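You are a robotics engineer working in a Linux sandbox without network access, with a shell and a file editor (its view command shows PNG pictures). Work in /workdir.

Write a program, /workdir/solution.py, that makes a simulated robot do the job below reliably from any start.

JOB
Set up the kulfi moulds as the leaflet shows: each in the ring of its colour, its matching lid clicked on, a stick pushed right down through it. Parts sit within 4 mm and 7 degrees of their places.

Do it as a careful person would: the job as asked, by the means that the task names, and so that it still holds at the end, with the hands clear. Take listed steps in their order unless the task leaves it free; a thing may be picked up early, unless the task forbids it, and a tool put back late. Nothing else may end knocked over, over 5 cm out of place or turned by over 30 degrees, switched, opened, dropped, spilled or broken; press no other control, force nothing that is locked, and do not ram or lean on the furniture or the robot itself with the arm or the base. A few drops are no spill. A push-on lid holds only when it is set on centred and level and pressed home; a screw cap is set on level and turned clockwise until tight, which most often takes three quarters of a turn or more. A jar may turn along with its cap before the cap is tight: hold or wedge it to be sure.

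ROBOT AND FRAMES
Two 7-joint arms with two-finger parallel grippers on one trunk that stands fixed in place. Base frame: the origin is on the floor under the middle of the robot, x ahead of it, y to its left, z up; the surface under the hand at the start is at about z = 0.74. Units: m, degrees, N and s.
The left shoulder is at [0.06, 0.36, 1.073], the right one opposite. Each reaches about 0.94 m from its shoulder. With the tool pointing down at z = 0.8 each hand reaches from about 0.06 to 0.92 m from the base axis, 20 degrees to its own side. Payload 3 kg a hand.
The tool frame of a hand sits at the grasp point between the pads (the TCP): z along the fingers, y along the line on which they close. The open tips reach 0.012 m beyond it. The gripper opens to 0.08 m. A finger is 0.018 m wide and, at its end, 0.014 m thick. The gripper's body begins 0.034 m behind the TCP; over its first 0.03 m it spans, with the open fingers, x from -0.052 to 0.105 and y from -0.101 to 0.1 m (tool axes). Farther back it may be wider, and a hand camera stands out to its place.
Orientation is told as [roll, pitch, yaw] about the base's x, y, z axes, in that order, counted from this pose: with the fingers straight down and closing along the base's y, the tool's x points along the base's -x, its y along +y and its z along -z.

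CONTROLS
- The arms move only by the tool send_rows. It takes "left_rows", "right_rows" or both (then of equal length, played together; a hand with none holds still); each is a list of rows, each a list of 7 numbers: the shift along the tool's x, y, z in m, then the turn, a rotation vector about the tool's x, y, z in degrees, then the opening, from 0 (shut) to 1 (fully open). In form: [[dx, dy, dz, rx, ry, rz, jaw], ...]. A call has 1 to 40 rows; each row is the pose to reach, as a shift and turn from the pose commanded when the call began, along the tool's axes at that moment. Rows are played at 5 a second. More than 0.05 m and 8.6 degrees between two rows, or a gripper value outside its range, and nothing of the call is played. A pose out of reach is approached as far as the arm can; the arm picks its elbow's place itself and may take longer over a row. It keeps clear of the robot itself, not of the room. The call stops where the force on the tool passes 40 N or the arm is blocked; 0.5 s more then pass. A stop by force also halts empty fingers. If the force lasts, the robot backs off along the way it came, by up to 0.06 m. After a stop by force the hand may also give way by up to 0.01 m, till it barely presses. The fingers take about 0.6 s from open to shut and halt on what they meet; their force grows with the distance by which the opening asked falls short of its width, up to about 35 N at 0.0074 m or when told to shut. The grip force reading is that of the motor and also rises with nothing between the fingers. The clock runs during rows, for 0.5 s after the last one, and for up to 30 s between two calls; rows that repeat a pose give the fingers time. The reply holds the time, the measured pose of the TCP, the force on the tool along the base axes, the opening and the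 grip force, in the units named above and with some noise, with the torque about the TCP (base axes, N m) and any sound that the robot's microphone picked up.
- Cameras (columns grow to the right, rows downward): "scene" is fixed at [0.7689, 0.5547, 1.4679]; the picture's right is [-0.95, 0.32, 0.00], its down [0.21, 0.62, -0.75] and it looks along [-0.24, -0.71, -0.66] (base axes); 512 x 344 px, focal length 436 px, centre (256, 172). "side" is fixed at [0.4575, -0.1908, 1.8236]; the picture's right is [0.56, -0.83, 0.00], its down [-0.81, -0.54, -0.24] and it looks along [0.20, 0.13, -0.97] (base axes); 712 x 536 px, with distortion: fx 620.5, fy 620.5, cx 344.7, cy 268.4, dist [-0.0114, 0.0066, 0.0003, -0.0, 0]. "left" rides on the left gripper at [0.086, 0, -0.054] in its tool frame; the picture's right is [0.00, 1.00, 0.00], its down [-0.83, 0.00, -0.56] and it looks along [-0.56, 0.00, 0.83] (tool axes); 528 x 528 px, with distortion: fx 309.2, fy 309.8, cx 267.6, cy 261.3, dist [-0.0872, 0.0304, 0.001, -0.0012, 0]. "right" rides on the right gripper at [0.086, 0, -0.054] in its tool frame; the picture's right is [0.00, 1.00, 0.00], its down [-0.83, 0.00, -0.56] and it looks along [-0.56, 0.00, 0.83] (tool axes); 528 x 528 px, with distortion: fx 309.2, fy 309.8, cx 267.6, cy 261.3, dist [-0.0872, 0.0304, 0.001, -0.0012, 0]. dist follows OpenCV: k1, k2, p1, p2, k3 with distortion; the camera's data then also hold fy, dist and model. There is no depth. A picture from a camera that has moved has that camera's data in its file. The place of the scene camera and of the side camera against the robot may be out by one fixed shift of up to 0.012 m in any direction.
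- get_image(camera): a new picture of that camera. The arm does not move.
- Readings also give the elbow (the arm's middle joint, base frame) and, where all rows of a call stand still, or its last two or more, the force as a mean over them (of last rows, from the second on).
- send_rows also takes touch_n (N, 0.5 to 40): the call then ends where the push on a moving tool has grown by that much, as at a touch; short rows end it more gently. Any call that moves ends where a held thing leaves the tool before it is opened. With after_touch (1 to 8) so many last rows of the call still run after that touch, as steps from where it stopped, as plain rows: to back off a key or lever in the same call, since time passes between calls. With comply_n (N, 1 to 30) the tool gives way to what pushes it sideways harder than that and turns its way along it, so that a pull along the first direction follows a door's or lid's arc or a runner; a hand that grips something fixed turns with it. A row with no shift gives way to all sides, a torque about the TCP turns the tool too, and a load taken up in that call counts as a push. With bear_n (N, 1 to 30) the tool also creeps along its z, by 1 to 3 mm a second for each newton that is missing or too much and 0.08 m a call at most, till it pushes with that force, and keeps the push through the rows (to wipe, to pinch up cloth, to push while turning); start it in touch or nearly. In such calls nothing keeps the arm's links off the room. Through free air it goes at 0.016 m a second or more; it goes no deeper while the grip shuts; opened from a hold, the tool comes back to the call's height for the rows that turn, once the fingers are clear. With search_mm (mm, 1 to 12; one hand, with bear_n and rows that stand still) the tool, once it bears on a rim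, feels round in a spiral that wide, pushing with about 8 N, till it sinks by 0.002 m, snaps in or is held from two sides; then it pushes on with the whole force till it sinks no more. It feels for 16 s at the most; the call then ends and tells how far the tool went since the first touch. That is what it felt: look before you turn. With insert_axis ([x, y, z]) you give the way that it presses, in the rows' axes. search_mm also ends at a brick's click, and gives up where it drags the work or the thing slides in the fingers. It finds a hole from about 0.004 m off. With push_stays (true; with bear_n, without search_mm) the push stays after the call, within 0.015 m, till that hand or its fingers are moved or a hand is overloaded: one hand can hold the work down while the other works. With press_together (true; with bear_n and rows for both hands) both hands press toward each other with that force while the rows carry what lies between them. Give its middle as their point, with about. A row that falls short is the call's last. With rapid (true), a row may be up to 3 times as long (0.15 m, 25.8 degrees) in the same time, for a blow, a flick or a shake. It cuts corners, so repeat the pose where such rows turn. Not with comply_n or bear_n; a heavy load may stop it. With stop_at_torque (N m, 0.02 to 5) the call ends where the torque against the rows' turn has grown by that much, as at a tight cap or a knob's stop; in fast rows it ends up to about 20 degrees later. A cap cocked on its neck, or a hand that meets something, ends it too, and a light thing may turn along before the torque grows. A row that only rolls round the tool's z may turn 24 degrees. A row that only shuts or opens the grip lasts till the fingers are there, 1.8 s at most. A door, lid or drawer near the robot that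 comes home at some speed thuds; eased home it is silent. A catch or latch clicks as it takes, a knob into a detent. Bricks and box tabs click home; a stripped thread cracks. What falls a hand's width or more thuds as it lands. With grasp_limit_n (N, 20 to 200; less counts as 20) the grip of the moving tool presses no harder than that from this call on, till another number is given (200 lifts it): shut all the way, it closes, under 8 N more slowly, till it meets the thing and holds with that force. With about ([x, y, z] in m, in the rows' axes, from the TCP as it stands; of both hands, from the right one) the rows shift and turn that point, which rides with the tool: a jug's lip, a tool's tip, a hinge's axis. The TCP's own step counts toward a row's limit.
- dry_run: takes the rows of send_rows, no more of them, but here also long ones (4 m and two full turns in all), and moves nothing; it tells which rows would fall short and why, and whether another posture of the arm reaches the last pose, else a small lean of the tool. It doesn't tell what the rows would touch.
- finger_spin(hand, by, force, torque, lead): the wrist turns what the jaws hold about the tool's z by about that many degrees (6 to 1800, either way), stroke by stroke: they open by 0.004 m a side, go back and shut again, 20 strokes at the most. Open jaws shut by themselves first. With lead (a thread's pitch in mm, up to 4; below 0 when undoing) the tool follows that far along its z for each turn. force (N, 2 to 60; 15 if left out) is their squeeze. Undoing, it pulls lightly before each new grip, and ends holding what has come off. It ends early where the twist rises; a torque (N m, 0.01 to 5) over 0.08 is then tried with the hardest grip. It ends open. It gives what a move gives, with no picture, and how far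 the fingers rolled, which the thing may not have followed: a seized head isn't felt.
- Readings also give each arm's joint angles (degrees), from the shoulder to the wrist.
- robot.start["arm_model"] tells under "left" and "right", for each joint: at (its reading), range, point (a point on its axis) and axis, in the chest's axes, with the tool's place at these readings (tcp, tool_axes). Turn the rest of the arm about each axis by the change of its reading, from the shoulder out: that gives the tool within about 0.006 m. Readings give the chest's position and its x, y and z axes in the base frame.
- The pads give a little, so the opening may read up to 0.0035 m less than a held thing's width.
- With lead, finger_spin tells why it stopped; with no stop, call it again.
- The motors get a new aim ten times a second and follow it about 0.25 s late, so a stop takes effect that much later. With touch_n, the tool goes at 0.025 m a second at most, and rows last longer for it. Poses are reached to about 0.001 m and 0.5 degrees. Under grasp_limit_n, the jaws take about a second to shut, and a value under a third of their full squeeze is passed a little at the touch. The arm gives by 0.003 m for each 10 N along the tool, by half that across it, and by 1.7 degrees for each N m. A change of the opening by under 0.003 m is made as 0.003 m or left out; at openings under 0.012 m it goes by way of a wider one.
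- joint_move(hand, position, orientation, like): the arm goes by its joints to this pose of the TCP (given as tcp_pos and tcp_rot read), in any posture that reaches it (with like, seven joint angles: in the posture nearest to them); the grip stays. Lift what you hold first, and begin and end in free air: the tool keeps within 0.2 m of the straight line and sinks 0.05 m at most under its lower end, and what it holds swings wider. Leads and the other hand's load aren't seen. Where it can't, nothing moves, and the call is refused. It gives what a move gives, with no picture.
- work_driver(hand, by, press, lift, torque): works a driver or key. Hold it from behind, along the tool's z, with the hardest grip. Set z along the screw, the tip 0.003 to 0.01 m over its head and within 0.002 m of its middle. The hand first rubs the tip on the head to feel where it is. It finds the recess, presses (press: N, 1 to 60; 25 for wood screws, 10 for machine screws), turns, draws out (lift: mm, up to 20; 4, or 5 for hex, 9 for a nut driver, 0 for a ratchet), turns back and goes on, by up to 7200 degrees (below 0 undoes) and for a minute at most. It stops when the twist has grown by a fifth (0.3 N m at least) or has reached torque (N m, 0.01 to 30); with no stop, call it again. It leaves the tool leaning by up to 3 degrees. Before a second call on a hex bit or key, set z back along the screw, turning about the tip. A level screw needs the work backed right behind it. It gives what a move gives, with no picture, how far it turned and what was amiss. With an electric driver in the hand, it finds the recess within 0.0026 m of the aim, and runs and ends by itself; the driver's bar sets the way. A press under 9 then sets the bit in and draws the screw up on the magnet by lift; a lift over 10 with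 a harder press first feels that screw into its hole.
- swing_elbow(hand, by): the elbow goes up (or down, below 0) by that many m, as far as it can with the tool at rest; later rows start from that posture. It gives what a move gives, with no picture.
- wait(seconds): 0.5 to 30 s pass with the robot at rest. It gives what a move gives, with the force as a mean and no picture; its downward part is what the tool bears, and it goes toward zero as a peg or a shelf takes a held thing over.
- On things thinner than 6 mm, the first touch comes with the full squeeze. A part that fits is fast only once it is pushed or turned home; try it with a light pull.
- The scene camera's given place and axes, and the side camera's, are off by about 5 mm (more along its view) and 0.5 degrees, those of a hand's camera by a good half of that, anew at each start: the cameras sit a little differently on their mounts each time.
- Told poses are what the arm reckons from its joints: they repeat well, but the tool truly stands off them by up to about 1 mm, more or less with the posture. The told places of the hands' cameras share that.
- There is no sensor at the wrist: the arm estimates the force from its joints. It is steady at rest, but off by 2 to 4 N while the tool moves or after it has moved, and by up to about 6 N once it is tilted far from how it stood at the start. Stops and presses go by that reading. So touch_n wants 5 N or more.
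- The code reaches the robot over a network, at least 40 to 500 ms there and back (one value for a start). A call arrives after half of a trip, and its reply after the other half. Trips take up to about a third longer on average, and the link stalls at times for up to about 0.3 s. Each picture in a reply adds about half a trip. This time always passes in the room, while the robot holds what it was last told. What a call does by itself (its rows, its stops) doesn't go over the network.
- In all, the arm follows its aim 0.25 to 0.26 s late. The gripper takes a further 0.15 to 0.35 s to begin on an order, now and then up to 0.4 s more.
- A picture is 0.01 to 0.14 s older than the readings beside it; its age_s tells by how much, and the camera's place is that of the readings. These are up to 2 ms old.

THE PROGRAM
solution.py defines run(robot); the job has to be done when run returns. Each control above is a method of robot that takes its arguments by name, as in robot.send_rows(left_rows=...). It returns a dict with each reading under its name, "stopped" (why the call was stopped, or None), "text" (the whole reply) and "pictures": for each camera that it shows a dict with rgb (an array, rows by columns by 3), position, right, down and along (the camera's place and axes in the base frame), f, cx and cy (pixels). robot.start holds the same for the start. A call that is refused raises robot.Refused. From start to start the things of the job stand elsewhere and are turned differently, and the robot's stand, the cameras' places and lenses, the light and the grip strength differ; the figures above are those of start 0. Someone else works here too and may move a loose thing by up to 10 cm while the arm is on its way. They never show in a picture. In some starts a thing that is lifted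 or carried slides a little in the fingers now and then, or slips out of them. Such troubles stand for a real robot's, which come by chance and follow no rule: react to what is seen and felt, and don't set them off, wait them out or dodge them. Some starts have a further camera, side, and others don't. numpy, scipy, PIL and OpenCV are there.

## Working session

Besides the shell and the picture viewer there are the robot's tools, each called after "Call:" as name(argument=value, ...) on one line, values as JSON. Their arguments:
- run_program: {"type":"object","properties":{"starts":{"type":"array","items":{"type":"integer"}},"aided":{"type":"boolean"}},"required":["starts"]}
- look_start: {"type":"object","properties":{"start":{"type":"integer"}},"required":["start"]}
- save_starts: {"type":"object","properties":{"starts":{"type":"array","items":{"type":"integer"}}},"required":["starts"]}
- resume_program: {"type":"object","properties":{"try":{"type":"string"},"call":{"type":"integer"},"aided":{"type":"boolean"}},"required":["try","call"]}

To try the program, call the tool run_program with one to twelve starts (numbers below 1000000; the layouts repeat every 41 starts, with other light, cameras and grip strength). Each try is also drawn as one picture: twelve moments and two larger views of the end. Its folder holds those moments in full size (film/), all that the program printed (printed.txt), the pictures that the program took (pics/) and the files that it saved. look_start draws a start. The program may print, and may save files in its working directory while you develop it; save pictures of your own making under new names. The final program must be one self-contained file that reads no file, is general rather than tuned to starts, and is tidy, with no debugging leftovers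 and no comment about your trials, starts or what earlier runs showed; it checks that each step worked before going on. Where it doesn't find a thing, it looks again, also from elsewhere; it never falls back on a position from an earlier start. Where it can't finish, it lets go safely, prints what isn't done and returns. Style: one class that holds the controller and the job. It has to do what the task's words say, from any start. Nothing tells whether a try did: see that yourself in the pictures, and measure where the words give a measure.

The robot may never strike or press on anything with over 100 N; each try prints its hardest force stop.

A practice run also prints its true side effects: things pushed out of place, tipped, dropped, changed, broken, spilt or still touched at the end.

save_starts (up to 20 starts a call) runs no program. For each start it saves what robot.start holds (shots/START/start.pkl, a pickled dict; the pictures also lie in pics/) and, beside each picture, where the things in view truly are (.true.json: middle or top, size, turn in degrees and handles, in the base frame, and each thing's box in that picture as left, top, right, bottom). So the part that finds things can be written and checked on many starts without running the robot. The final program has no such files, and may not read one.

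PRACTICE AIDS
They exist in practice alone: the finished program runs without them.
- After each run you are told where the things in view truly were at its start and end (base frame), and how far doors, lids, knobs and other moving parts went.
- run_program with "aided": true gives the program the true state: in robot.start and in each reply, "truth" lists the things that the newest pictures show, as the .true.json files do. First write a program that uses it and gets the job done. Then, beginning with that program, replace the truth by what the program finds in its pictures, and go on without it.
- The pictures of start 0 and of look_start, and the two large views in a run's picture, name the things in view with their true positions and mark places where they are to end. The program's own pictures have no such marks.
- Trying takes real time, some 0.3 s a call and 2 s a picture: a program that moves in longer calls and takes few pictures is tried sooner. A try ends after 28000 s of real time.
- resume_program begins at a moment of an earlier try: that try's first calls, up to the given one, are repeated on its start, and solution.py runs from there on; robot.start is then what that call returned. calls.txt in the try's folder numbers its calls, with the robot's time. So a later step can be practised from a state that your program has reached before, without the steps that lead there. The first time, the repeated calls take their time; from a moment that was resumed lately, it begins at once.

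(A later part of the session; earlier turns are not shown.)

Call:
run_program(starts=[10,11,12,13,14,15,16,17,18,19,20,21], aided=true)

```text
start 10: the program ran to its end; ended at 753 s after 426 calls; force stops 0; side effects: none; picture: runs/011_start10/film.png
truly, at the start (base frame, m): red mould middle [0.796, 0.095, 0.786], turned -142.0 degrees; bamboo stick middle [0.815, 0.04, 0.812], turned -90.0 degrees; yellow mould middle [0.583, 0.153, 0.786], turned -30.0 degrees; bamboo stick middle [0.815, 0.0, 0.812], turned -90.0 degrees; green mould middle [0.685, 0.179, 0.786], turned -2.0 degrees; bamboo stick middle [0.815, -0.04, 0.812], turned -90.0 degrees; blue mould middle [0.853, 0.282, 0.786], turned 80.0 degrees; bamboo stick middle [0.815, -0.08, 0.812], turned -90.0 degrees; pink mould middle [0.599, 0.263, 0.786], turned 139.0 degrees; bamboo stick middle [0.815, -0.12, 0.812], turned -90.0 degrees; purple mould middle [0.698, 0.108, 0.786], turned 6.0 degrees; bamboo stick middle [0.815, -0.16, 0.812], turned -90.0 degrees; red mould lid middle [0.594, -0.347, 0.761], turned -122.0 degrees; yellow mould lid middle [0.816, -0.207, 0.761], turned 178.0 degrees; green mould lid middle [0.716, -0.217, 0.761], turned 127.0 degrees; blue mould lid middle [0.616, -0.25, 0.761], turned -90.0 degrees
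truly, at the end (base frame, m): red mould middle [0.7, 0.008, 0.792], turned -150.0 degrees; bamboo stick middle [0.633, 0.008, 0.82], turned -102.0 degrees; yellow mould middle [0.701, -0.059, 0.792], turned -46.0 degrees; bamboo stick middle [0.632, -0.06, 0.82], turned -94.0 degrees; green mould middle [0.7, -0.128, 0.792], turned -15.0 degrees; bamboo stick middle [0.632, -0.128, 0.82], turned -113.0 degrees; blue mould middle [0.633, 0.008, 0.792], turned 50.0 degrees; bamboo stick middle [0.7, 0.008, 0.82], turned -94.0 degrees; pink mould middle [0.632, -0.06, 0.792], turned 111.0 degrees; bamboo stick middle [0.701, -0.059, 0.82], turned -102.0 degrees; purple mould middle [0.632, -0.128, 0.792], turned 4.0 degrees; bamboo stick middle [0.7, -0.128, 0.82], turned -112.0 degrees; red mould lid middle [0.7, 0.008, 0.834], turned -76.0 degrees; yellow mould lid middle [0.701, -0.059, 0.834], turned -91.0 degrees; green mould lid middle [0.7, -0.128, 0.834], turned 53.0 degrees; blue mould lid middle [0.633, 0.008, 0.834], turned -90.0 degrees
All six moulds are set up.

start 11: the program ran to its end; ended at 638 s after 422 calls; force stops 0; side effects: none; picture: runs/011_start11/film.png
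truly, at the start (base frame, m): red mould middle [0.746, 0.18, 0.786], turned -90.0 degrees; bamboo stick middle [0.765, 0.09, 0.812], turned -90.0 degrees; yellow mould middle [0.554, 0.165, 0.786], turned 118.0 degrees; bamboo stick middle [0.765, 0.05, 0.812], turned -90.0 degrees; green mould middle [0.633, 0.314, 0.786], turned -44.0 degrees; bamboo stick middle [0.765, 0.01, 0.812], turned -90.0 degrees; blue mould middle [0.799, 0.312, 0.786], turned 133.0 degrees; bamboo stick middle [0.765, -0.03, 0.812], turned -90.0 degrees; pink mould middle [0.56, 0.338, 0.786], turned 71.0 degrees; bamboo stick middle [0.765, -0.07, 0.812], turned -90.0 degrees; purple mould middle [0.647, 0.208, 0.786], turned -59.0 degrees; bamboo stick middle [0.765, -0.11, 0.812], turned -90.0 degrees; red mould lid middle [0.533, -0.287, 0.761], turned 125.0 degrees; yellow mould lid middle [0.776, -0.2, 0.761], turned 99.0 degrees; green mould lid middle [0.656, -0.2, 0.761], turned -90.0 degrees; blue mould lid middle [0.566, -0.2, 0.761], turned -90.0 degrees
truly, at the end (base frame, m): red mould middle [0.65, 0.058, 0.792], turned -111.0 degrees; bamboo stick middle [0.583, 0.057, 0.82], turned -102.0 degrees; yellow mould middle [0.651, -0.01, 0.792], turned 98.0 degrees; bamboo stick middle [0.582, -0.01, 0.82], turned -88.0 degrees; green mould middle [0.651, -0.077, 0.792], turned -75.0 degrees; bamboo stick middle [0.582, -0.078, 0.82], turned -102.0 degrees; blue mould middle [0.583, 0.058, 0.792], turned 103.0 degrees; bamboo stick middle [0.65, 0.058, 0.82], turned -92.0 degrees; pink mould middle [0.582, -0.01, 0.792], turned 31.0 degrees; bamboo stick middle [0.651, -0.009, 0.82], turned -103.0 degrees; purple mould middle [0.582, -0.078, 0.792], turned -79.0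 degrees; bamboo stick middle [0.651, -0.077, 0.82], turned -101.0 degrees; red mould lid middle [0.65, 0.058, 0.834], turned 153.0 degrees; yellow mould lid middle [0.651, -0.01, 0.834], turned 100.0 degrees; green mould lid middle [0.651, -0.077, 0.834], turned -130.0 degrees; blue mould lid middle [0.583, 0.058, 0.834], turned -88.0 degrees
All six moulds are set up.

start 12: the program ran to its end; ended at 679 s after 420 calls; force stops 0; side effects: none; picture: runs/011_start12/film.png
truly, at the start (base frame, m): red mould middle [0.796, 0.13, 0.786], turned -90.0 degrees; bamboo stick middle [0.815, 0.04, 0.812], turned -90.0 degrees; yellow mould middle [0.639, 0.128, 0.786], turned 0.0 degrees; bamboo stick middle [0.815, 0.0, 0.812], turned -90.0 degrees; green mould middle [0.758, 0.284, 0.786], turned -73.0 degrees; bamboo stick middle [0.815, -0.04, 0.812], turned -90.0 degrees; blue mould middle [0.86, 0.284, 0.786], turned -87.0 degrees; bamboo stick middle [0.815, -0.08, 0.812], turned -90.0 degrees; pink mould middle [0.622, 0.273, 0.786], turned -107.0 degrees; bamboo stick middle [0.815, -0.12, 0.812], turned -90.0 degrees; purple mould middle [0.726, 0.21, 0.786], turned 140.0 degrees; bamboo stick middle [0.815, -0.16, 0.812], turned -90.0 degrees; red mould lid middle [0.58, -0.333, 0.761], turned -43.0 degrees; yellow mould lid middle [0.812, -0.217, 0.761], turned 99.0 degrees; green mould lid middle [0.706, -0.25, 0.761], turned -90.0 degrees; blue mould lid middle [0.613, -0.224, 0.761], turned -136.0 degrees
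truly, at the end (base frame, m): red mould middle [0.7, 0.008, 0.792], turned -111.0 degrees; bamboo stick middle [0.632, 0.008, 0.82], turned -102.0 degrees; yellow mould middle [0.701, -0.061, 0.792], turned -20.0 degrees; bamboo stick middle [0.633, -0.06, 0.82], turned -94.0 degrees; green mould middle [0.699, -0.128, 0.792], turned -135.0 degrees; bamboo stick middle [0.632, -0.128, 0.82], turned -112.0 degrees; blue mould middle [0.632, 0.008, 0.792], turned -119.0 degrees; bamboo stick middle [0.7, 0.008, 0.82], turned -104.0 degrees; pink mould middle [0.633, -0.06, 0.792], turned -137.0 degrees; bamboo stick middle [0.701, -0.061, 0.82], turned -102.0 degrees; purple mould middle [0.632, -0.128, 0.792], turned 122.0 degrees; bamboo stick middle [0.699, -0.128, 0.82], turned -113.0 degrees; red mould lid middle [0.7, 0.008, 0.834], turned -13.0 degrees; yellow mould lid middle [0.701, -0.061, 0.834], turned 89.0 degrees; green mould lid middle [0.699, -0.128, 0.834], turned -139.0 degrees; blue mould lid middle [0.632, 0.008, 0.834], turned -150.0 degrees
All six moulds are set up.

start 13: the program ran to its end; ended at 702 s after 419 calls; force stops 0; side effects: none; picture: runs/011_start13/film.png
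truly, at the start (base frame, m): red mould middle [0.789, 0.143, 0.786], turned -37.0 degrees; bamboo stick middle [0.815, 0.09, 0.812], turned -90.0 degrees; yellow mould middle [0.641, 0.155, 0.786], turned -72.0 degrees; bamboo stick middle [0.815, 0.05, 0.812], turned -90.0 degrees; green mould middle [0.772, 0.332, 0.786], turned 98.0 degrees; bamboo stick middle [0.815, 0.01, 0.812], turned -90.0 degrees; blue mould middle [0.842, 0.273, 0.786], turned 73.0 degrees; bamboo stick middle [0.815, -0.03, 0.812], turned -90.0 degrees; pink mould middle [0.638, 0.338, 0.786], turned 22.0 degrees; bamboo stick middle [0.815, -0.07, 0.812], turned -90.0 degrees; purple mould middle [0.687, 0.229, 0.786], turned 31.0 degrees; bamboo stick middle [0.815, -0.11, 0.812], turned -90.0 degrees; red mould lid middle [0.616, -0.29, 0.761], turned -90.0 degrees; yellow mould lid middle [0.822, -0.203, 0.761], turned -23.0 degrees; green mould lid middle [0.69, -0.2, 0.761], turned -13.0 degrees; blue mould lid middle [0.616, -0.2, 0.761], turned -90.0 degrees
truly, at the end (base frame, m): red mould middle [0.701, 0.059, 0.792], turned -57.0 degrees; bamboo stick middle [0.632, 0.059, 0.82], turned -102.0 degrees; yellow mould middle [0.699, -0.009, 0.792], turned -44.0 degrees; bamboo stick middle [0.633, -0.01, 0.82], turned -76.0 degrees; green mould middle [0.7, -0.077, 0.792], turned 70.0 degrees; bamboo stick middle [0.632, -0.079, 0.82], turned -103.0 degrees; blue mould middle [0.632, 0.059, 0.792], turned 42.0 degrees; bamboo stick middle [0.701, 0.059, 0.82], turned -92.0 degrees; pink mould middle [0.633, -0.01, 0.792], turned -18.0 degrees; bamboo stick middle [0.699, -0.009, 0.82], turned -93.0 degrees; purple mould middle [0.632, -0.078, 0.792], turned 13.0 degrees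; bamboo stick middle [0.7, -0.077, 0.82], turned -102.0 degrees; red mould lid middle [0.701, 0.059, 0.834], turned -50.0 degrees; yellow mould lid middle [0.699, -0.009, 0.834], turned -14.0 degrees; green mould lid middle [0.7, -0.077, 0.834], turned -53.0 degrees; blue mould lid middle [0.632, 0.059, 0.834], turned -90.0 degrees
All six moulds are set up.

start 14: the program ran to its end; ended at 709 s after 459 calls; force stops 0; side effects: none; picture: runs/011_start14/film.png
truly, at the start (base frame, m): red mould middle [0.735, 0.234, 0.786], turned -180.0 degrees; bamboo stick middle [0.765, 0.14, 0.812], turned -90.0 degrees; yellow mould middle [0.575, 0.205, 0.786], turned 54.0 degrees; bamboo stick middle [0.765, 0.1, 0.812], turned -90.0 degrees; green mould middle [0.652, 0.343, 0.786], turned -91.0 degrees; bamboo stick middle [0.765, 0.06, 0.812], turned -90.0 degrees; blue mould middle [0.806, 0.344, 0.786], turned -159.0 degrees; bamboo stick middle [0.765, 0.02, 0.812], turned -90.0 degrees; pink mould middle [0.562, 0.279, 0.786], turned -49.0 degrees; bamboo stick middle [0.765, -0.02, 0.812], turned -90.0 degrees; purple mould middle [0.656, 0.23, 0.786], turned -90.0 degrees; bamboo stick middle [0.765, -0.06, 0.812], turned -90.0 degrees; red mould lid middle [0.566, -0.24, 0.761], turned -90.0 degrees; yellow mould lid middle [0.763, -0.124, 0.761], turned -42.0 degrees; green mould lid middle [0.656, -0.15, 0.761], turned -90.0 degrees; blue mould lid middle [0.584, -0.155, 0.761], turned 120.0 degrees
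truly, at the end (base frame, m): red mould middle [0.65, 0.109, 0.792], turned 151.0 degrees; bamboo stick middle [0.582, 0.109, 0.82], turned -92.0 degrees; yellow mould middle [0.651, 0.041, 0.792], turned 103.0 degrees; bamboo stick middle [0.583, 0.041, 0.82], turned -77.0 degrees; green mould middle [0.65, -0.028, 0.792], turned -123.0 degrees; bamboo stick middle [0.582, -0.027, 0.82], turned -87.0 degrees; blue mould middle [0.582, 0.109, 0.792], turned 160.0 degrees; bamboo stick middle [0.651, 0.109, 0.82], turned -93.0 degrees; pink mould middle [0.583, 0.041, 0.792], turned -75.0 degrees; bamboo stick middle [0.651, 0.041, 0.82], turned -94.0 degrees; purple mould middle [0.582, -0.027, 0.792], turned -108.0 degrees; bamboo stick middle [0.65, -0.028, 0.82], turned -102.0 degrees; red mould lid middle [0.65, 0.109, 0.834], turned -70.0 degrees; yellow mould lid middle [0.651, 0.041, 0.834], turned -41.0 degrees; green mould lid middle [0.65, -0.028, 0.834], turned -122.0 degrees; blue mould lid middle [0.582, 0.109, 0.834], turned 120.0 degrees
All six moulds are set up.

start 15: the program ran to its end; ended at 605 s after 377 calls; force stops 0; side effects: none; picture: runs/011_start15/film.png
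truly, at the start (base frame, m): red mould middle [0.835, 0.181, 0.786], turned -159.0 degrees; bamboo stick middle [0.815, 0.09, 0.812], turned -90.0 degrees; yellow mould middle [0.608, 0.164, 0.786], turned 90.0 degrees; bamboo stick middle [0.815, 0.05, 0.812], turned -90.0 degrees; green mould middle [0.702, 0.297, 0.786], turned -120.0 degrees; bamboo stick middle [0.815, 0.01, 0.812], turned -90.0 degrees; blue mould middle [0.815, 0.266, 0.786], turned -86.0 degrees; bamboo stick middle [0.815, -0.03, 0.812], turned -90.0 degrees; pink mould middle [0.581, 0.334, 0.786], turned -11.0 degrees; bamboo stick middle [0.815, -0.07, 0.812], turned -90.0 degrees; purple mould middle [0.708, 0.152, 0.786], turned -118.0 degrees; bamboo stick middle [0.815, -0.11, 0.812], turned -90.0 degrees; red mould lid middle [0.581, -0.265, 0.761], turned -172.0 degrees; yellow mould lid middle [0.83, -0.162, 0.761], turned -164.0 degrees; green mould lid middle [0.706, -0.2, 0.761], turned -90.0 degrees; blue mould lid middle [0.616, -0.2, 0.761], turned -90.0 degrees
truly, at the end (base frame, m): red mould middle [0.849, 0.137, 0.767], turned -106.0 degrees; bamboo stick middle [0.632, 0.058, 0.82], turned -102.0 degrees; yellow mould middle [0.701, -0.01, 0.792], turned 69.0 degrees; bamboo stick middle [0.631, -0.009, 0.82], turned -76.0 degrees; green mould middle [0.701, -0.078, 0.792], turned -160.0 degrees; bamboo stick middle [0.632, -0.077, 0.82], turned -114.0 degrees; blue mould middle [0.632, 0.058, 0.792], turned -113.0 degrees; bamboo stick middle [0.816, -0.03, 0.811], turned -90.0 degrees; pink mould middle [0.632, -0.01, 0.792], turned -42.0 degrees; bamboo stick middle [0.701, -0.01, 0.82], turned -92.0 degrees; purple mould middle [0.632, -0.077, 0.792],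 turned -110.0 degrees; bamboo stick middle [0.701, -0.078, 0.82], turned -102.0 degrees; red mould lid middle [0.581, -0.265, 0.761], turned -172.0 degrees; yellow mould lid middle [0.701, -0.01, 0.834], turned -83.0 degrees; green mould lid middle [0.701, -0.078, 0.834], turned -132.0 degrees; blue mould lid middle [0.632, 0.058, 0.834], turned -90.0 degrees
Setback: the red ring's mould slipped out of the fingers
Setback: no hand can get at the red ring's mould
Setback: no hand can get at the red ring's mould
Setback: no hand can get at the red ring's mould
Setback: no hand can get at the red ring's mould
Setback: no hand can get at the red ring's mould
Setback: no hand can get at the red ring's mould
Setback: no hand can get at the red ring's mould
Setback: no hand can get at the red ring's mould
Setback: no hand can get at the red ring's mould
Setback: no hand can get at the red ring's mould
Setback: no hand can get at the red ring's mould
Setback: no hand can get at the red ring's mould
Setback: no hand can get at the red ring's mould
Setback: no hand can get at the red ring's mould
Setback: no hand can get at the red ring's mould
Setback: no hand can get at the red ring's mould
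Setback: no hand can get at the red ring's mould
Setback: no hand can get at the red ring's mould
Setback: no hand can get at the red ring's mould
Setback: no hand can get at the red ring's mould
Setback: no hand can get at the red ring's mould
Not done: red ring's mould, red ring's lid, red ring's stick

start 16: the program ran to its end; ended at 810 s after 515 calls; force stops 0; side effects: none; picture: runs/011_start16/film.png
truly, at the start (base frame, m): red mould middle [0.79, 0.223, 0.786], turned 74.0 degrees; bamboo stick middle [0.765, 0.14, 0.812], turned -90.0 degrees; yellow mould middle [0.55, 0.242, 0.786], turned 149.0 degrees; bamboo stick middle [0.765, 0.1, 0.812], turned -90.0 degrees; green mould middle [0.639, 0.318, 0.786], turned -99.0 degrees; bamboo stick middle [0.765, 0.06, 0.812], turned -90.0 degrees; blue mould middle [0.81, 0.311, 0.786], turned 77.0 degrees; bamboo stick middle [0.765, 0.02, 0.812], turned -90.0 degrees; pink mould middle [0.523, 0.312, 0.786], turned -107.0 degrees; bamboo stick middle [0.765, -0.02, 0.812], turned -90.0 degrees; purple mould middle [0.676, 0.195, 0.786], turned 74.0 degrees; bamboo stick middle [0.765, -0.06, 0.812], turned -90.0 degrees; red mould lid middle [0.59, -0.286, 0.761], turned 87.0 degrees; yellow mould lid middle [0.72, -0.115, 0.761], turned -13.0 degrees; green mould lid middle [0.631, -0.129, 0.761], turned -175.0 degrees; blue mould lid middle [0.542, -0.141, 0.761], turned 75.0 degrees
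truly, at the end (base frame, m): red mould middle [0.65, 0.109, 0.792], turned 12.0 degrees; bamboo stick middle [0.582, 0.107, 0.82], turned -92.0 degrees; yellow mould middle [0.65, 0.04, 0.792], turned 118.0 degrees; bamboo stick middle [0.583, 0.04, 0.82], turned -76.0 degrees; green mould middle [0.65, -0.028, 0.792], turned -43.0 degrees; bamboo stick middle [0.581, -0.028, 0.82], turned -88.0 degrees; blue mould middle [0.583, 0.107, 0.792], turned 45.0 degrees; bamboo stick middle [0.65, 0.109, 0.82], turned -66.0 degrees; pink mould middle [0.583, 0.04, 0.792], turned -135.0 degrees; bamboo stick middle [0.766, -0.02, 0.811], turned -90.0 degrees; purple mould middle [0.582, -0.028, 0.792], turned 97.0 degrees; bamboo stick middle [0.65, -0.028, 0.82], turned -102.0 degrees; red mould lid middle [0.65, 0.109, 0.834], turned -157.0 degrees; yellow mould lid middle [0.427, -0.051, 0.752], turned 116.0 degrees; green mould lid middle [0.65, -0.028, 0.834], turned 137.0 degrees; blue mould lid middle [0.583, 0.107, 0.834], turned 77.0 degrees
Setback: the green ring's mould slipped out of the fingers
Setback: the arm fell short
Setback: the arm fell short
Setback: the arm fell short
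Setback: the arm fell short
Setback: the arm fell short
Setback: the arm fell short
Setback: the arm fell short
Setback: the arm fell short
Setback: the arm fell short
Setback: the arm fell short
Setback: the arm fell short
Setback: the arm fell short
Setback: the arm fell short
Setback: the arm fell short
Setback: the arm fell short
Setback: the arm fell short
Setback: the arm fell short
Setback: the arm fell short
Not done: yellow ring's lid, yellow ring's stick

start 17: the program ran to its end; ended at 917 s after 603 calls; force stops 1, the hardest at 48 N; side effects: none; picture: runs/011_start17/film.png
truly, at the start (base frame, m): red mould middle [0.777, 0.113, 0.786], turned 116.0 degrees; bamboo stick middle [0.766, 0.04, 0.811], turned -90.0 degrees; yellow mould middle [0.537, 0.124, 0.786], turned 133.0 degrees; bamboo stick middle [0.766, 0.0, 0.811], turned -90.0 degrees; green mould middle [0.646, 0.228, 0.786], turned 54.0 degrees; bamboo stick middle [0.766, -0.04, 0.811], turned -90.0 degrees; blue mould middle [0.793, 0.19, 0.786], turned -38.0 degrees; bamboo stick middle [0.766, -0.08, 0.811], turned -90.0 degrees; pink mould middle [0.543, 0.219, 0.786], turned -148.0 degrees; bamboo stick middle [0.766, -0.12, 0.811], turned -90.0 degrees; purple mould middle [0.633, 0.084, 0.786], turned 179.0 degrees; bamboo stick middle [0.766, -0.16, 0.811], turned -90.0 degrees; red mould lid middle [0.566, -0.34, 0.761], turned -90.0 degrees; yellow mould lid middle [0.726, -0.233, 0.761], turned -152.0 degrees; green mould lid middle [0.643, -0.235, 0.761], turned 145.0 degrees; blue mould lid middle [0.566, -0.25, 0.761], turned -90.0 degrees
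truly, at the end (base frame, m): red mould middle [0.65, 0.008, 0.792], turned 126.0 degrees; bamboo stick middle [0.582, 0.008, 0.82], turned -102.0 degrees; yellow mould middle [0.65, -0.06, 0.792], turned 124.0 degrees; bamboo stick middle [0.582, -0.06, 0.82], turned -102.0 degrees; green mould middle [0.65, -0.128, 0.792], turned 25.0 degrees; bamboo stick middle [0.61, -0.086, 0.799], turned 89.0 degrees; blue mould middle [0.582, 0.008, 0.792], turned -56.0 degrees; bamboo stick middle [0.65, 0.008, 0.82], turned -115.0 degrees; pink mould middle [0.582, -0.06, 0.792], turned -171.0 degrees; bamboo stick middle [0.65, -0.06, 0.82], turned -102.0 degrees; purple mould middle [0.583, -0.127, 0.792], turned -161.0 degrees; bamboo stick middle [0.65, -0.128, 0.82], turned -112.0 degrees; red mould lid middle [0.65, 0.008, 0.834], turned -50.0 degrees; yellow mould lid middle [0.65, -0.06, 0.834], turned -116.0 degrees; green mould lid middle [0.65, -0.128, 0.834], turned 96.0 degrees; blue mould lid middle [0.582, 0.008, 0.834], turned -90.0 degrees
Setback: the purple ring's stick is not surely home
Setback: the hand met something on its way to the purple ring's stick
Setback: the hand met something on its way to the purple ring's stick
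Setback: the hand met something on its way to the purple ring's stick
Setback: the hand met something on its way to the purple ring's stick
Setback: the hand met something on its way to the purple ring's stick
Setback: the hand met something on its way to the purple ring's stick
Setback: the hand met something on its way to the purple ring's stick
Setback: the hand met something on its way to the purple ring's stick
Setback: the hand met something on its way to the purple ring's stick
Setback: the hand met something on its way to the purple ring's stick
Setback: the hand met something on its way to the purple ring's stick
Setback: the hand met something on its way to the purple ring's stick
Setback: the hand met something on its way to the purple ring's stick
Setback: the hand met something on its way to the purple ring's stick
Setback: the hand met something on its way to the purple ring's stick
Setback: the hand met something on its way to the purple ring's stick
Setback: the hand met something on its way to the purple ring's stick
Setback: the hand met something on its way to the purple ring's stick
Setback: the hand met something on its way to the purple ring's stick
Setback: the hand met something on its way to the purple ring's stick
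Setback: the hand met something on its way to the purple ring's stick
Not done: purple ring's stick

start 18: the program ran to its end; ended at 676 s after 423 calls; force stops 0; side effects: none; picture: runs/011_start18/film.png
truly, at the start (base frame, m): red mould middle [0.795, 0.167, 0.786], turned 37.0 degrees; bamboo stick middle [0.765, 0.09, 0.812], turned -90.0 degrees; yellow mould middle [0.544, 0.204, 0.786], turned -97.0 degrees; bamboo stick middle [0.765, 0.05, 0.812], turned -90.0 degrees; green mould middle [0.656, 0.27, 0.786], turned -90.0 degrees; bamboo stick middle [0.765, 0.01, 0.812], turned -90.0 degrees; blue mould middle [0.754, 0.293, 0.786], turned 7.0 degrees; bamboo stick middle [0.765, -0.03, 0.812], turned -90.0 degrees; pink mould middle [0.568, 0.312, 0.786], turned -168.0 degrees; bamboo stick middle [0.765, -0.07, 0.812], turned -90.0 degrees; purple mould middle [0.64, 0.203, 0.786], turned 42.0 degrees; bamboo stick middle [0.765, -0.11, 0.812], turned -90.0 degrees; red mould lid middle [0.566, -0.29, 0.761], turned -90.0 degrees; yellow mould lid middle [0.788, -0.169, 0.761], turned 148.0 degrees; green mould lid middle [0.669, -0.271, 0.761], turned 29.0 degrees; blue mould lid middle [0.539, -0.195, 0.761], turned -1.0 degrees
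truly, at the end (base frame, m): red mould middle [0.65, 0.057, 0.792], turned -16.0 degrees; bamboo stick middle [0.582, 0.059, 0.82], turned -102.0 degrees; yellow mould middle [0.651, -0.009, 0.792], turned -117.0 degrees; bamboo stick middle [0.583, -0.011, 0.82], turned -89.0 degrees; green mould middle [0.65, -0.077, 0.792], turned -152.0 degrees; bamboo stick middle [0.583, -0.077, 0.82], turned -102.0 degrees; blue mould middle [0.582, 0.059, 0.792], turned -23.0 degrees; bamboo stick middle [0.65, 0.057, 0.82], turned -91.0 degrees; pink mould middle [0.583, -0.011, 0.792], turned 165.0 degrees; bamboo stick middle [0.651, -0.009, 0.82], turned -102.0 degrees; purple mould middle [0.583, -0.077, 0.792], turned 21.0 degrees; bamboo stick middle [0.65, -0.077, 0.82], turned -102.0 degrees; red mould lid middle [0.65, 0.057, 0.834], turned -69.0 degrees; yellow mould lid middle [0.651, -0.009, 0.834], turned -154.0 degrees; green mould lid middle [0.65, -0.077, 0.834], turned 49.0 degrees; blue mould lid middle [0.582, 0.059, 0.834], turned 12.0 degrees
All six moulds are set up.

start 19: the program ran to its end; ended at 762 s after 435 calls; force stops 0; side effects: none; picture: runs/011_start19/film.png
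truly, at the start (base frame, m): red mould middle [0.726, 0.1, 0.786], turned 120.0 degrees; bamboo stick middle [0.765, 0.04, 0.812], turned -90.0 degrees; yellow mould middle [0.538, 0.136, 0.786], turned 52.0 degrees; bamboo stick middle [0.765, 0.0, 0.812], turned -90.0 degrees; green mould middle [0.627, 0.24, 0.786], turned 71.0 degrees; bamboo stick middle [0.765, -0.04, 0.812], turned -90.0 degrees; blue mould middle [0.806, 0.253, 0.786], turned 74.0 degrees; bamboo stick middle [0.765, -0.08, 0.812], turned -90.0 degrees; pink mould middle [0.546, 0.232, 0.786], turned 80.0 degrees; bamboo stick middle [0.765, -0.12, 0.812], turned -90.0 degrees; purple mould middle [0.656, 0.13, 0.786], turned -90.0 degrees; bamboo stick middle [0.765, -0.16, 0.812], turned -90.0 degrees; red mould lid middle [0.566, -0.34, 0.761], turned -90.0 degrees; yellow mould lid middle [0.725, -0.216, 0.761], turned 43.0 degrees; green mould lid middle [0.647, -0.211, 0.761], turned 92.0 degrees; blue mould lid middle [0.522, -0.264, 0.761], turned -69.0 degrees
truly, at the end (base frame, m): red mould middle [0.65, 0.009, 0.792], turned 101.0 degrees; bamboo stick middle [0.583, 0.008, 0.82], turned -102.0 degrees; yellow mould middle [0.651, -0.061, 0.792], turned 44.0 degrees; bamboo stick middle [0.583, -0.06, 0.82], turned -102.0 degrees; green mould middle [0.651, -0.127, 0.792], turned 40.0 degrees; bamboo stick middle [0.583, -0.127, 0.82], turned -102.0 degrees; blue mould middle [0.583, 0.008, 0.792], turned 46.0 degrees; bamboo stick middle [0.65, 0.009, 0.82], turned -114.0 degrees; pink mould middle [0.583, -0.06, 0.792], turned 62.0 degrees; bamboo stick middle [0.651, -0.061, 0.82], turned -102.0 degrees; purple mould middle [0.583, -0.127, 0.792], turned -109.0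 degrees; bamboo stick middle [0.651, -0.127, 0.82], turned -112.0 degrees; red mould lid middle [0.65, 0.009, 0.834], turned -50.0 degrees; yellow mould lid middle [0.651, -0.061, 0.834], turned 84.0 degrees; green mould lid middle [0.651, -0.127, 0.834], turned 31.0 degrees; blue mould lid middle [0.583, 0.008, 0.834], turned -35.0 degrees
Setback: the red ring's stick slipped out of the fingers
All six moulds are set up.

start 20: the program ran to its end; ended at 650 s after 419 calls; force stops 0; side effects: none; picture: runs/011_start20/film.png
truly, at the start (base frame, m): red mould middle [0.746, 0.23, 0.786], turned -90.0 degrees; bamboo stick middle [0.765, 0.14, 0.812], turned -90.0 degrees; yellow mould middle [0.566, 0.23, 0.786], turned -90.0 degrees; bamboo stick middle [0.765, 0.1, 0.812], turned -90.0 degrees; green mould middle [0.667, 0.356, 0.786], turned -129.0 degrees; bamboo stick middle [0.765, 0.06, 0.812], turned -90.0 degrees; blue mould middle [0.784, 0.372, 0.786], turned 175.0 degrees; bamboo stick middle [0.765, 0.02, 0.812], turned -90.0 degrees; pink mould middle [0.531, 0.298, 0.786], turned 127.0 degrees; bamboo stick middle [0.765, -0.02, 0.812], turned -90.0 degrees; purple mould middle [0.656, 0.23, 0.786], turned -90.0 degrees; bamboo stick middle [0.765, -0.06, 0.812], turned -90.0 degrees; red mould lid middle [0.58, -0.23, 0.761], turned 30.0 degrees; yellow mould lid middle [0.735, -0.16, 0.761], turned 56.0 degrees; green mould lid middle [0.656, -0.15, 0.761], turned -90.0 degrees; blue mould lid middle [0.566, -0.15, 0.761], turned -90.0 degrees
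truly, at the end (base frame, m): red mould middle [0.651, 0.109, 0.792], turned -131.0 degrees; bamboo stick middle [0.582, 0.109, 0.82], turned -92.0 degrees; yellow mould middle [0.65, 0.041, 0.792], turned -110.0 degrees; bamboo stick middle [0.583, 0.04, 0.82], turned -78.0 degrees; green mould middle [0.65, -0.027, 0.792], turned -163.0 degrees; bamboo stick middle [0.581, -0.027, 0.82], turned -88.0 degrees; blue mould middle [0.582, 0.109, 0.792], turned 135.0 degrees; bamboo stick middle [0.651, 0.109, 0.82], turned -93.0 degrees; pink mould middle [0.583, 0.04, 0.792], turned 98.0 degrees; bamboo stick middle [0.65, 0.041, 0.82], turned -92.0 degrees; purple mould middle [0.581, -0.028, 0.792], turned -108.0 degrees; bamboo stick middle [0.65, -0.027, 0.82], turned -102.0 degrees; red mould lid middle [0.651, 0.109, 0.834], turned 49.0 degrees; yellow mould lid middle [0.65, 0.041, 0.834], turned 87.0 degrees; green mould lid middle [0.65, -0.027, 0.834], turned -124.0 degrees; blue mould lid middle [0.582, 0.109, 0.834], turned -89.0 degrees
All six moulds are set up.

start 21: the program ran to its end; ended at 916 s after 478 calls; force stops 0; side effects: none; picture: runs/011_start21/film.png
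truly, at the start (base frame, m): red mould middle [0.746, 0.03, 0.786], turned -90.0 degrees; bamboo stick middle [0.765, -0.06, 0.812], turned -90.0 degrees; yellow mould middle [0.566, 0.03, 0.786], turned -90.0 degrees; bamboo stick middle [0.765, -0.1, 0.812], turned -90.0 degrees; green mould middle [0.654, 0.167, 0.786], turned 171.0 degrees; bamboo stick middle [0.765, -0.14, 0.812], turned -90.0 degrees; blue mould middle [0.739, 0.171, 0.786], turned 175.0 degrees; bamboo stick middle [0.765, -0.18, 0.812], turned -90.0 degrees; pink mould middle [0.585, 0.104, 0.786], turned 11.0 degrees; bamboo stick middle [0.765, -0.22, 0.812], turned -90.0 degrees; purple mould middle [0.661, 0.013, 0.786], turned -127.0 degrees; bamboo stick middle [0.765, -0.26, 0.812], turned -90.0 degrees; red mould lid middle [0.566, -0.44, 0.761], turned -90.0 degrees; yellow mould lid middle [0.762, -0.316, 0.761], turned -42.0 degrees; green mould lid middle [0.666, -0.376, 0.761], turned -5.0 degrees; blue mould lid middle [0.566, -0.35, 0.761], turned -90.0 degrees
truly, at the end (base frame, m): red mould middle [0.651, -0.092, 0.792], turned -100.0 degrees; bamboo stick middle [0.583, -0.092, 0.82], turned -88.0 degrees; yellow mould middle [0.65, -0.161, 0.792], turned 22.0 degrees; bamboo stick middle [0.582, -0.16, 0.82], turned -115.0 degrees; green mould middle [0.65, -0.227, 0.792], turned 152.0 degrees; bamboo stick middle [0.583, -0.229, 0.82], turned -114.0 degrees; blue mould middle [0.583, -0.092, 0.792], turned 145.0 degrees; bamboo stick middle [0.651, -0.092, 0.82], turned -104.0 degrees; pink mould middle [0.582, -0.16, 0.792], turned 12.0 degrees; bamboo stick middle [0.65, -0.161, 0.82], turned -114.0 degrees; purple mould middle [0.582, -0.229, 0.792], turned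 -86.0 degrees; bamboo stick middle [0.65, -0.227, 0.82], turned -122.0 degrees; red mould lid middle [0.651, -0.092, 0.834], turned -40.0 degrees; yellow mould lid middle [0.65, -0.161, 0.834], turned -56.0 degrees; green mould lid middle [0.65, -0.227, 0.834], turned 34.0 degrees; blue mould lid middle [0.583, -0.092, 0.834], turned -91.0 degrees
Setback: the purple ring's lid slipped out of the fingers
All six moulds are set up.
```

```bash
cd /workdir; L() { sed -E 's/ q \[[^]]*\]//' | cut -c1-200; }; echo == 17; awk '/PLAN purple ring.s stick/{f=1} f' runs/011_start17/log.txt | L | head -52; echo == 19;  grep -B5 -A14 slipped runs/011_start19/log.txt | L
```

```text
== 17
PLAN purple ring's stick right top depth 0.027 yaw 40 tilt 7 pitch 7   0.1s
 541.1  send r 5 [0.7678, -0.0387, 0.9597] [39.9, 6.4] F [0.5, 0.3, -0.6] w 0.023 0.1    
 541.1  look 89 right
SIGHT True support 0.61 purple ring's stick loose [0.7665, -0.0387, 0.8115] lean 0 az 125 err [0.5, 1.3, 0.5] true tilt 0
 543.0  send r 5 [0.7664, -0.0379, 0.9002] [39.9, 7.3] F [-1.7, 1.2, -0.6] w 0.023 0.1    
 543.0  look 90 right
SIGHT True support 0.72 purple ring's stick loose [0.7671, -0.0383, 0.8115] lean 0 az 93 err [1.1, 1.7, 0.5] true tilt 0
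 546.5  send r 13 [0.7669, -0.0383, 0.86] [39.8, 7.3] F [-0.8, 1.0, 0.4] w 0.023 0.1  7.0  
 548.5  send r 5 [0.7669, -0.0383, 0.86] [39.9, 7.3] F [-0.6, 0.9, 0.6] w 0.0049 29.1    
 550.5  send r 7 [0.7668, -0.0383, 0.8999] [39.9, 7.3] F [-0.5, 0.2, 0.1] w 0.0049 28.9 foot [0.7664, -0.0376, 0.7889]   
 552.3  send r 5 [0.7664, -0.0381, 0.9887] [39.9, 7.2] F [0.1, 1.8, -0.7] w 0.0049 29.1 foot [0.7666, -0.0384, 0.8777]   
 554.5  send r 8 [0.5842, -0.128, 1.0025] [29.9, 7.2] F [0.4, 1.2, 0.0] w 0.0049 28.8 foot [0.5842, -0.128, 0.8915]   
 554.5  look 91 right
SWING -3.8
GRIP purple ring's stick support 0.60 dfoot [1.5, -0.1, 12.1] dpitch -0.0 lean 0.6 err [1.4, 0.9, -12.5] true tilt 0
ENTRY purple ring's stick True [0.5835, -0.127, 0.8464] moved [-0.2, -0.2, -0.0] support 0.86 (no truth)
 556.0  send r 3 [0.5832, -0.1263, 0.9768] [30.0, 7.2] F [-0.4, 0.7, -1.8] w 0.0049 28.7 foot [0.5832, -0.1264, 0.8536]   
 556.0  look 92 right
SWING -7.3
GRIP purple ring's stick support 0.57 dfoot [-15.5, 0.0, 17.1] dpitch -7.3 lean 7.2 err [9.9, 5.2, -27.7] true tilt 0
 557.5  send r 3 [0.5829, -0.1269, 0.9919] [30.4, 0.4] F [0.6, 1.6, -1.2] w 0.0049 29.4 foot [0.584, -0.1267, 0.8526]   
 557.5  look 93 right
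SWING -0.1
GRIP purple ring's stick support 0.85 dfoot [-0.1, -0.1, 0.8] dpitch -0.1 lean 1.3 err [6.9, 4.2, -29.7] true tilt 7
 559.0  send r 3 [0.5821, -0.1274, 0.9916] [30.4, 0.5] F [0.6, 0.9, 0.6] w 0.0049 29.3 foot [0.5835, -0.1271, 0.8515]   
 560.9  send r 6 [0.5821, -0.1272, 0.9767] [30.4, 0.5] F [-1.2, 0.9, -0.6] w 0.0049 28.9 foot [0.5835, -0.1269, 0.8366] 6.0  
 560.9  look 94 right
SWING 1.9
 564.6  send r 14 [0.5838, -0.126, 0.9424] [30.4, 0.8] F [1.7, 0.7, 19.4] w 0.0049 28.9 foot [0.586, -0.1255, 0.8023]   
 567.2  send r 13 [0.5879, -0.1244, 0.9205] [30.5, 0.8] F [0.4, 1.2, 3.4] w 0.0047 29.1 foot [0.5904, -0.1243, 0.7804]  STOP stopped in row 10 (right hand): the force on the tool passed its limit at 4
BORE purple ring's stick False home 0.8981
 568.7  send r 3 [0.5875, -0.1238, 0.9194] [30.5, 0.9] F [1.5, 2.4, 0.0] w 0.0198 0.1    
 570.7  send r 7 [0.5874, -0.1244, 0.9905] [30.5, 0.9] F [-0.1, -0.3, -0.4] w 0.0198 0.1    
 570.7 SETBACK the purple ring's stick is not surely home
PLAN purple ring's stick right top depth 0.027 yaw 20 tilt 0 pitch -1   0.1s
 572.1  send r 3 [0.5868, -0.1244, 0.9899] [20.0, -0.0] F [-1.0, 1.4, -0.5] w 0.0226 0.1    
 572.1  look 95 right
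SIGHT False support 0.27 purple ring's stick lost [0.5894, -0.1244, 0.8429] lean 1 az -179 err [-20.6, -38.4, 43.9] true tilt 90
  CHANGED loose [0.5904, -0.1243, 0.7804] -> purple ring's stick lost [0.5894, -0.1244, 0.8429] lean 1 az -179 err [-20.6, -38.4, 43.9] true tilt 90
 575.3  send r 12 [0.5994, -0.1383, 0.9388] [-56.0, -0.2] F [0.6, 0.2, 0.3] w 0.08 0.0    
 575.3  look 96 right
 578.7  send r 12 [0.5913, -0.1229, 0.9791] [24.0, 0.4] F [0.5, 0.1, -1.0] w 0.08 0.1    
 578.7  look 97 right
 582.0  send r 12 [0.5849, -0.1083, 0.9388] [104.0, -0.1] F [0.8, 0.3, 0.2] w 0.08 0.0    
 582.0  look 98 right
 584.2  send r 5 [0.5098, -0.0431, 0.9394] [113.2, -0.1] F [0.6, 0.3, -0.8] w 0.08 0.0    
 584.2  look 99 right
 587.5  send r 12 [0.5189, -0.0578, 0.9786] [33.2, -0.2] F [-0.1, 1.5, -1.3] w 0.08 0.1    
 587.5  look 100 right
 590.8  send r 12 [0.5288, -0.0711, 0.9395] [-46.3, 0.0] F [0.1, 0.8, -0.9] w 0.08 0.2    
 590.8  look 101 right
 593.1  send r 5 [0.5276, -0.1708, 0.9391] [-56.0, -0.1] F [0.1, 1.0, -0.9] w 0.08 0.1    
== 19
 558.1  look 84 right
SIGHT True support 0.93 red ring's stick loose [0.766, -0.0796, 0.8115] lean 0 az -151 err [0.0, 0.4, 0.5] true tilt 0
 561.7  send r 12 [0.7661, -0.0793, 0.8592] [40.0, 0.1] F [0.1, 0.1, 0.5] w 0.0229 0.1  7.0  
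 563.9  send r 5 [0.766, -0.0793, 0.8592] [40.0, 0.1] F [0.1, 0.1, 0.6] w 0.005 30.9    
 565.5  send r 7 [0.7659, -0.079, 0.8991] [40.0, 0.2] F [1.0, 0.8, -3.5] w 0.0 24.4   STOP stopped in row 6 (right hand): the held thing left the tool; the commanded pose is now the measured one 
 565.5 SETBACK the red ring's stick slipped out of the fingers
 567.2  send r 2 [0.7656, -0.0791, 0.904] [40.0, 0.2] F [2.1, 0.7, -2.2] w 0.08 0.1    
 569.8  send r 9 [0.7819, -0.0841, 0.939] [-18.2, 0.2] F [1.2, 0.3, -1.0] w 0.08 0.1    
 569.8  look 85 right
 573.4  send r 12 [0.7669, -0.0773, 0.9789] [61.7, 0.1] F [1.2, 0.3, -2.1] w 0.08 0.1    
 573.4  look 86 right
 577.0  send r 12 [0.7529, -0.0683, 0.9389] [141.8, -0.3] F [1.4, 1.0, -0.2] w 0.08 0.0    
 577.0  look 87 right
SEARCHED red ring's stick loose [0.7659, -0.0794, 0.8108] lean 0 az 149 err [-0.1, -0.4, -0.2] true tilt 0 15s
PLAN red ring's stick right top depth 0.027 yaw 40 tilt 0 pitch -0   0.2s
 581.7  send r 15 [0.7656, -0.0793, 0.959] [39.6, -0.0] F [0.5, 0.0, -1.7] w 0.0219 0.0    
 581.7  look 88 right
SIGHT True support 0.96 red ring's stick loose [0.7657, -0.079, 0.8108] lean 0 az 161 err [-0.3, -0.0, -0.2] true tilt 0
 584.1  send r 6 [0.7651, -0.079, 0.8977] [40.1, -0.2] F [0.0, 0.9, 1.0] w 0.0219 0.0    
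 584.1  look 89 right
```

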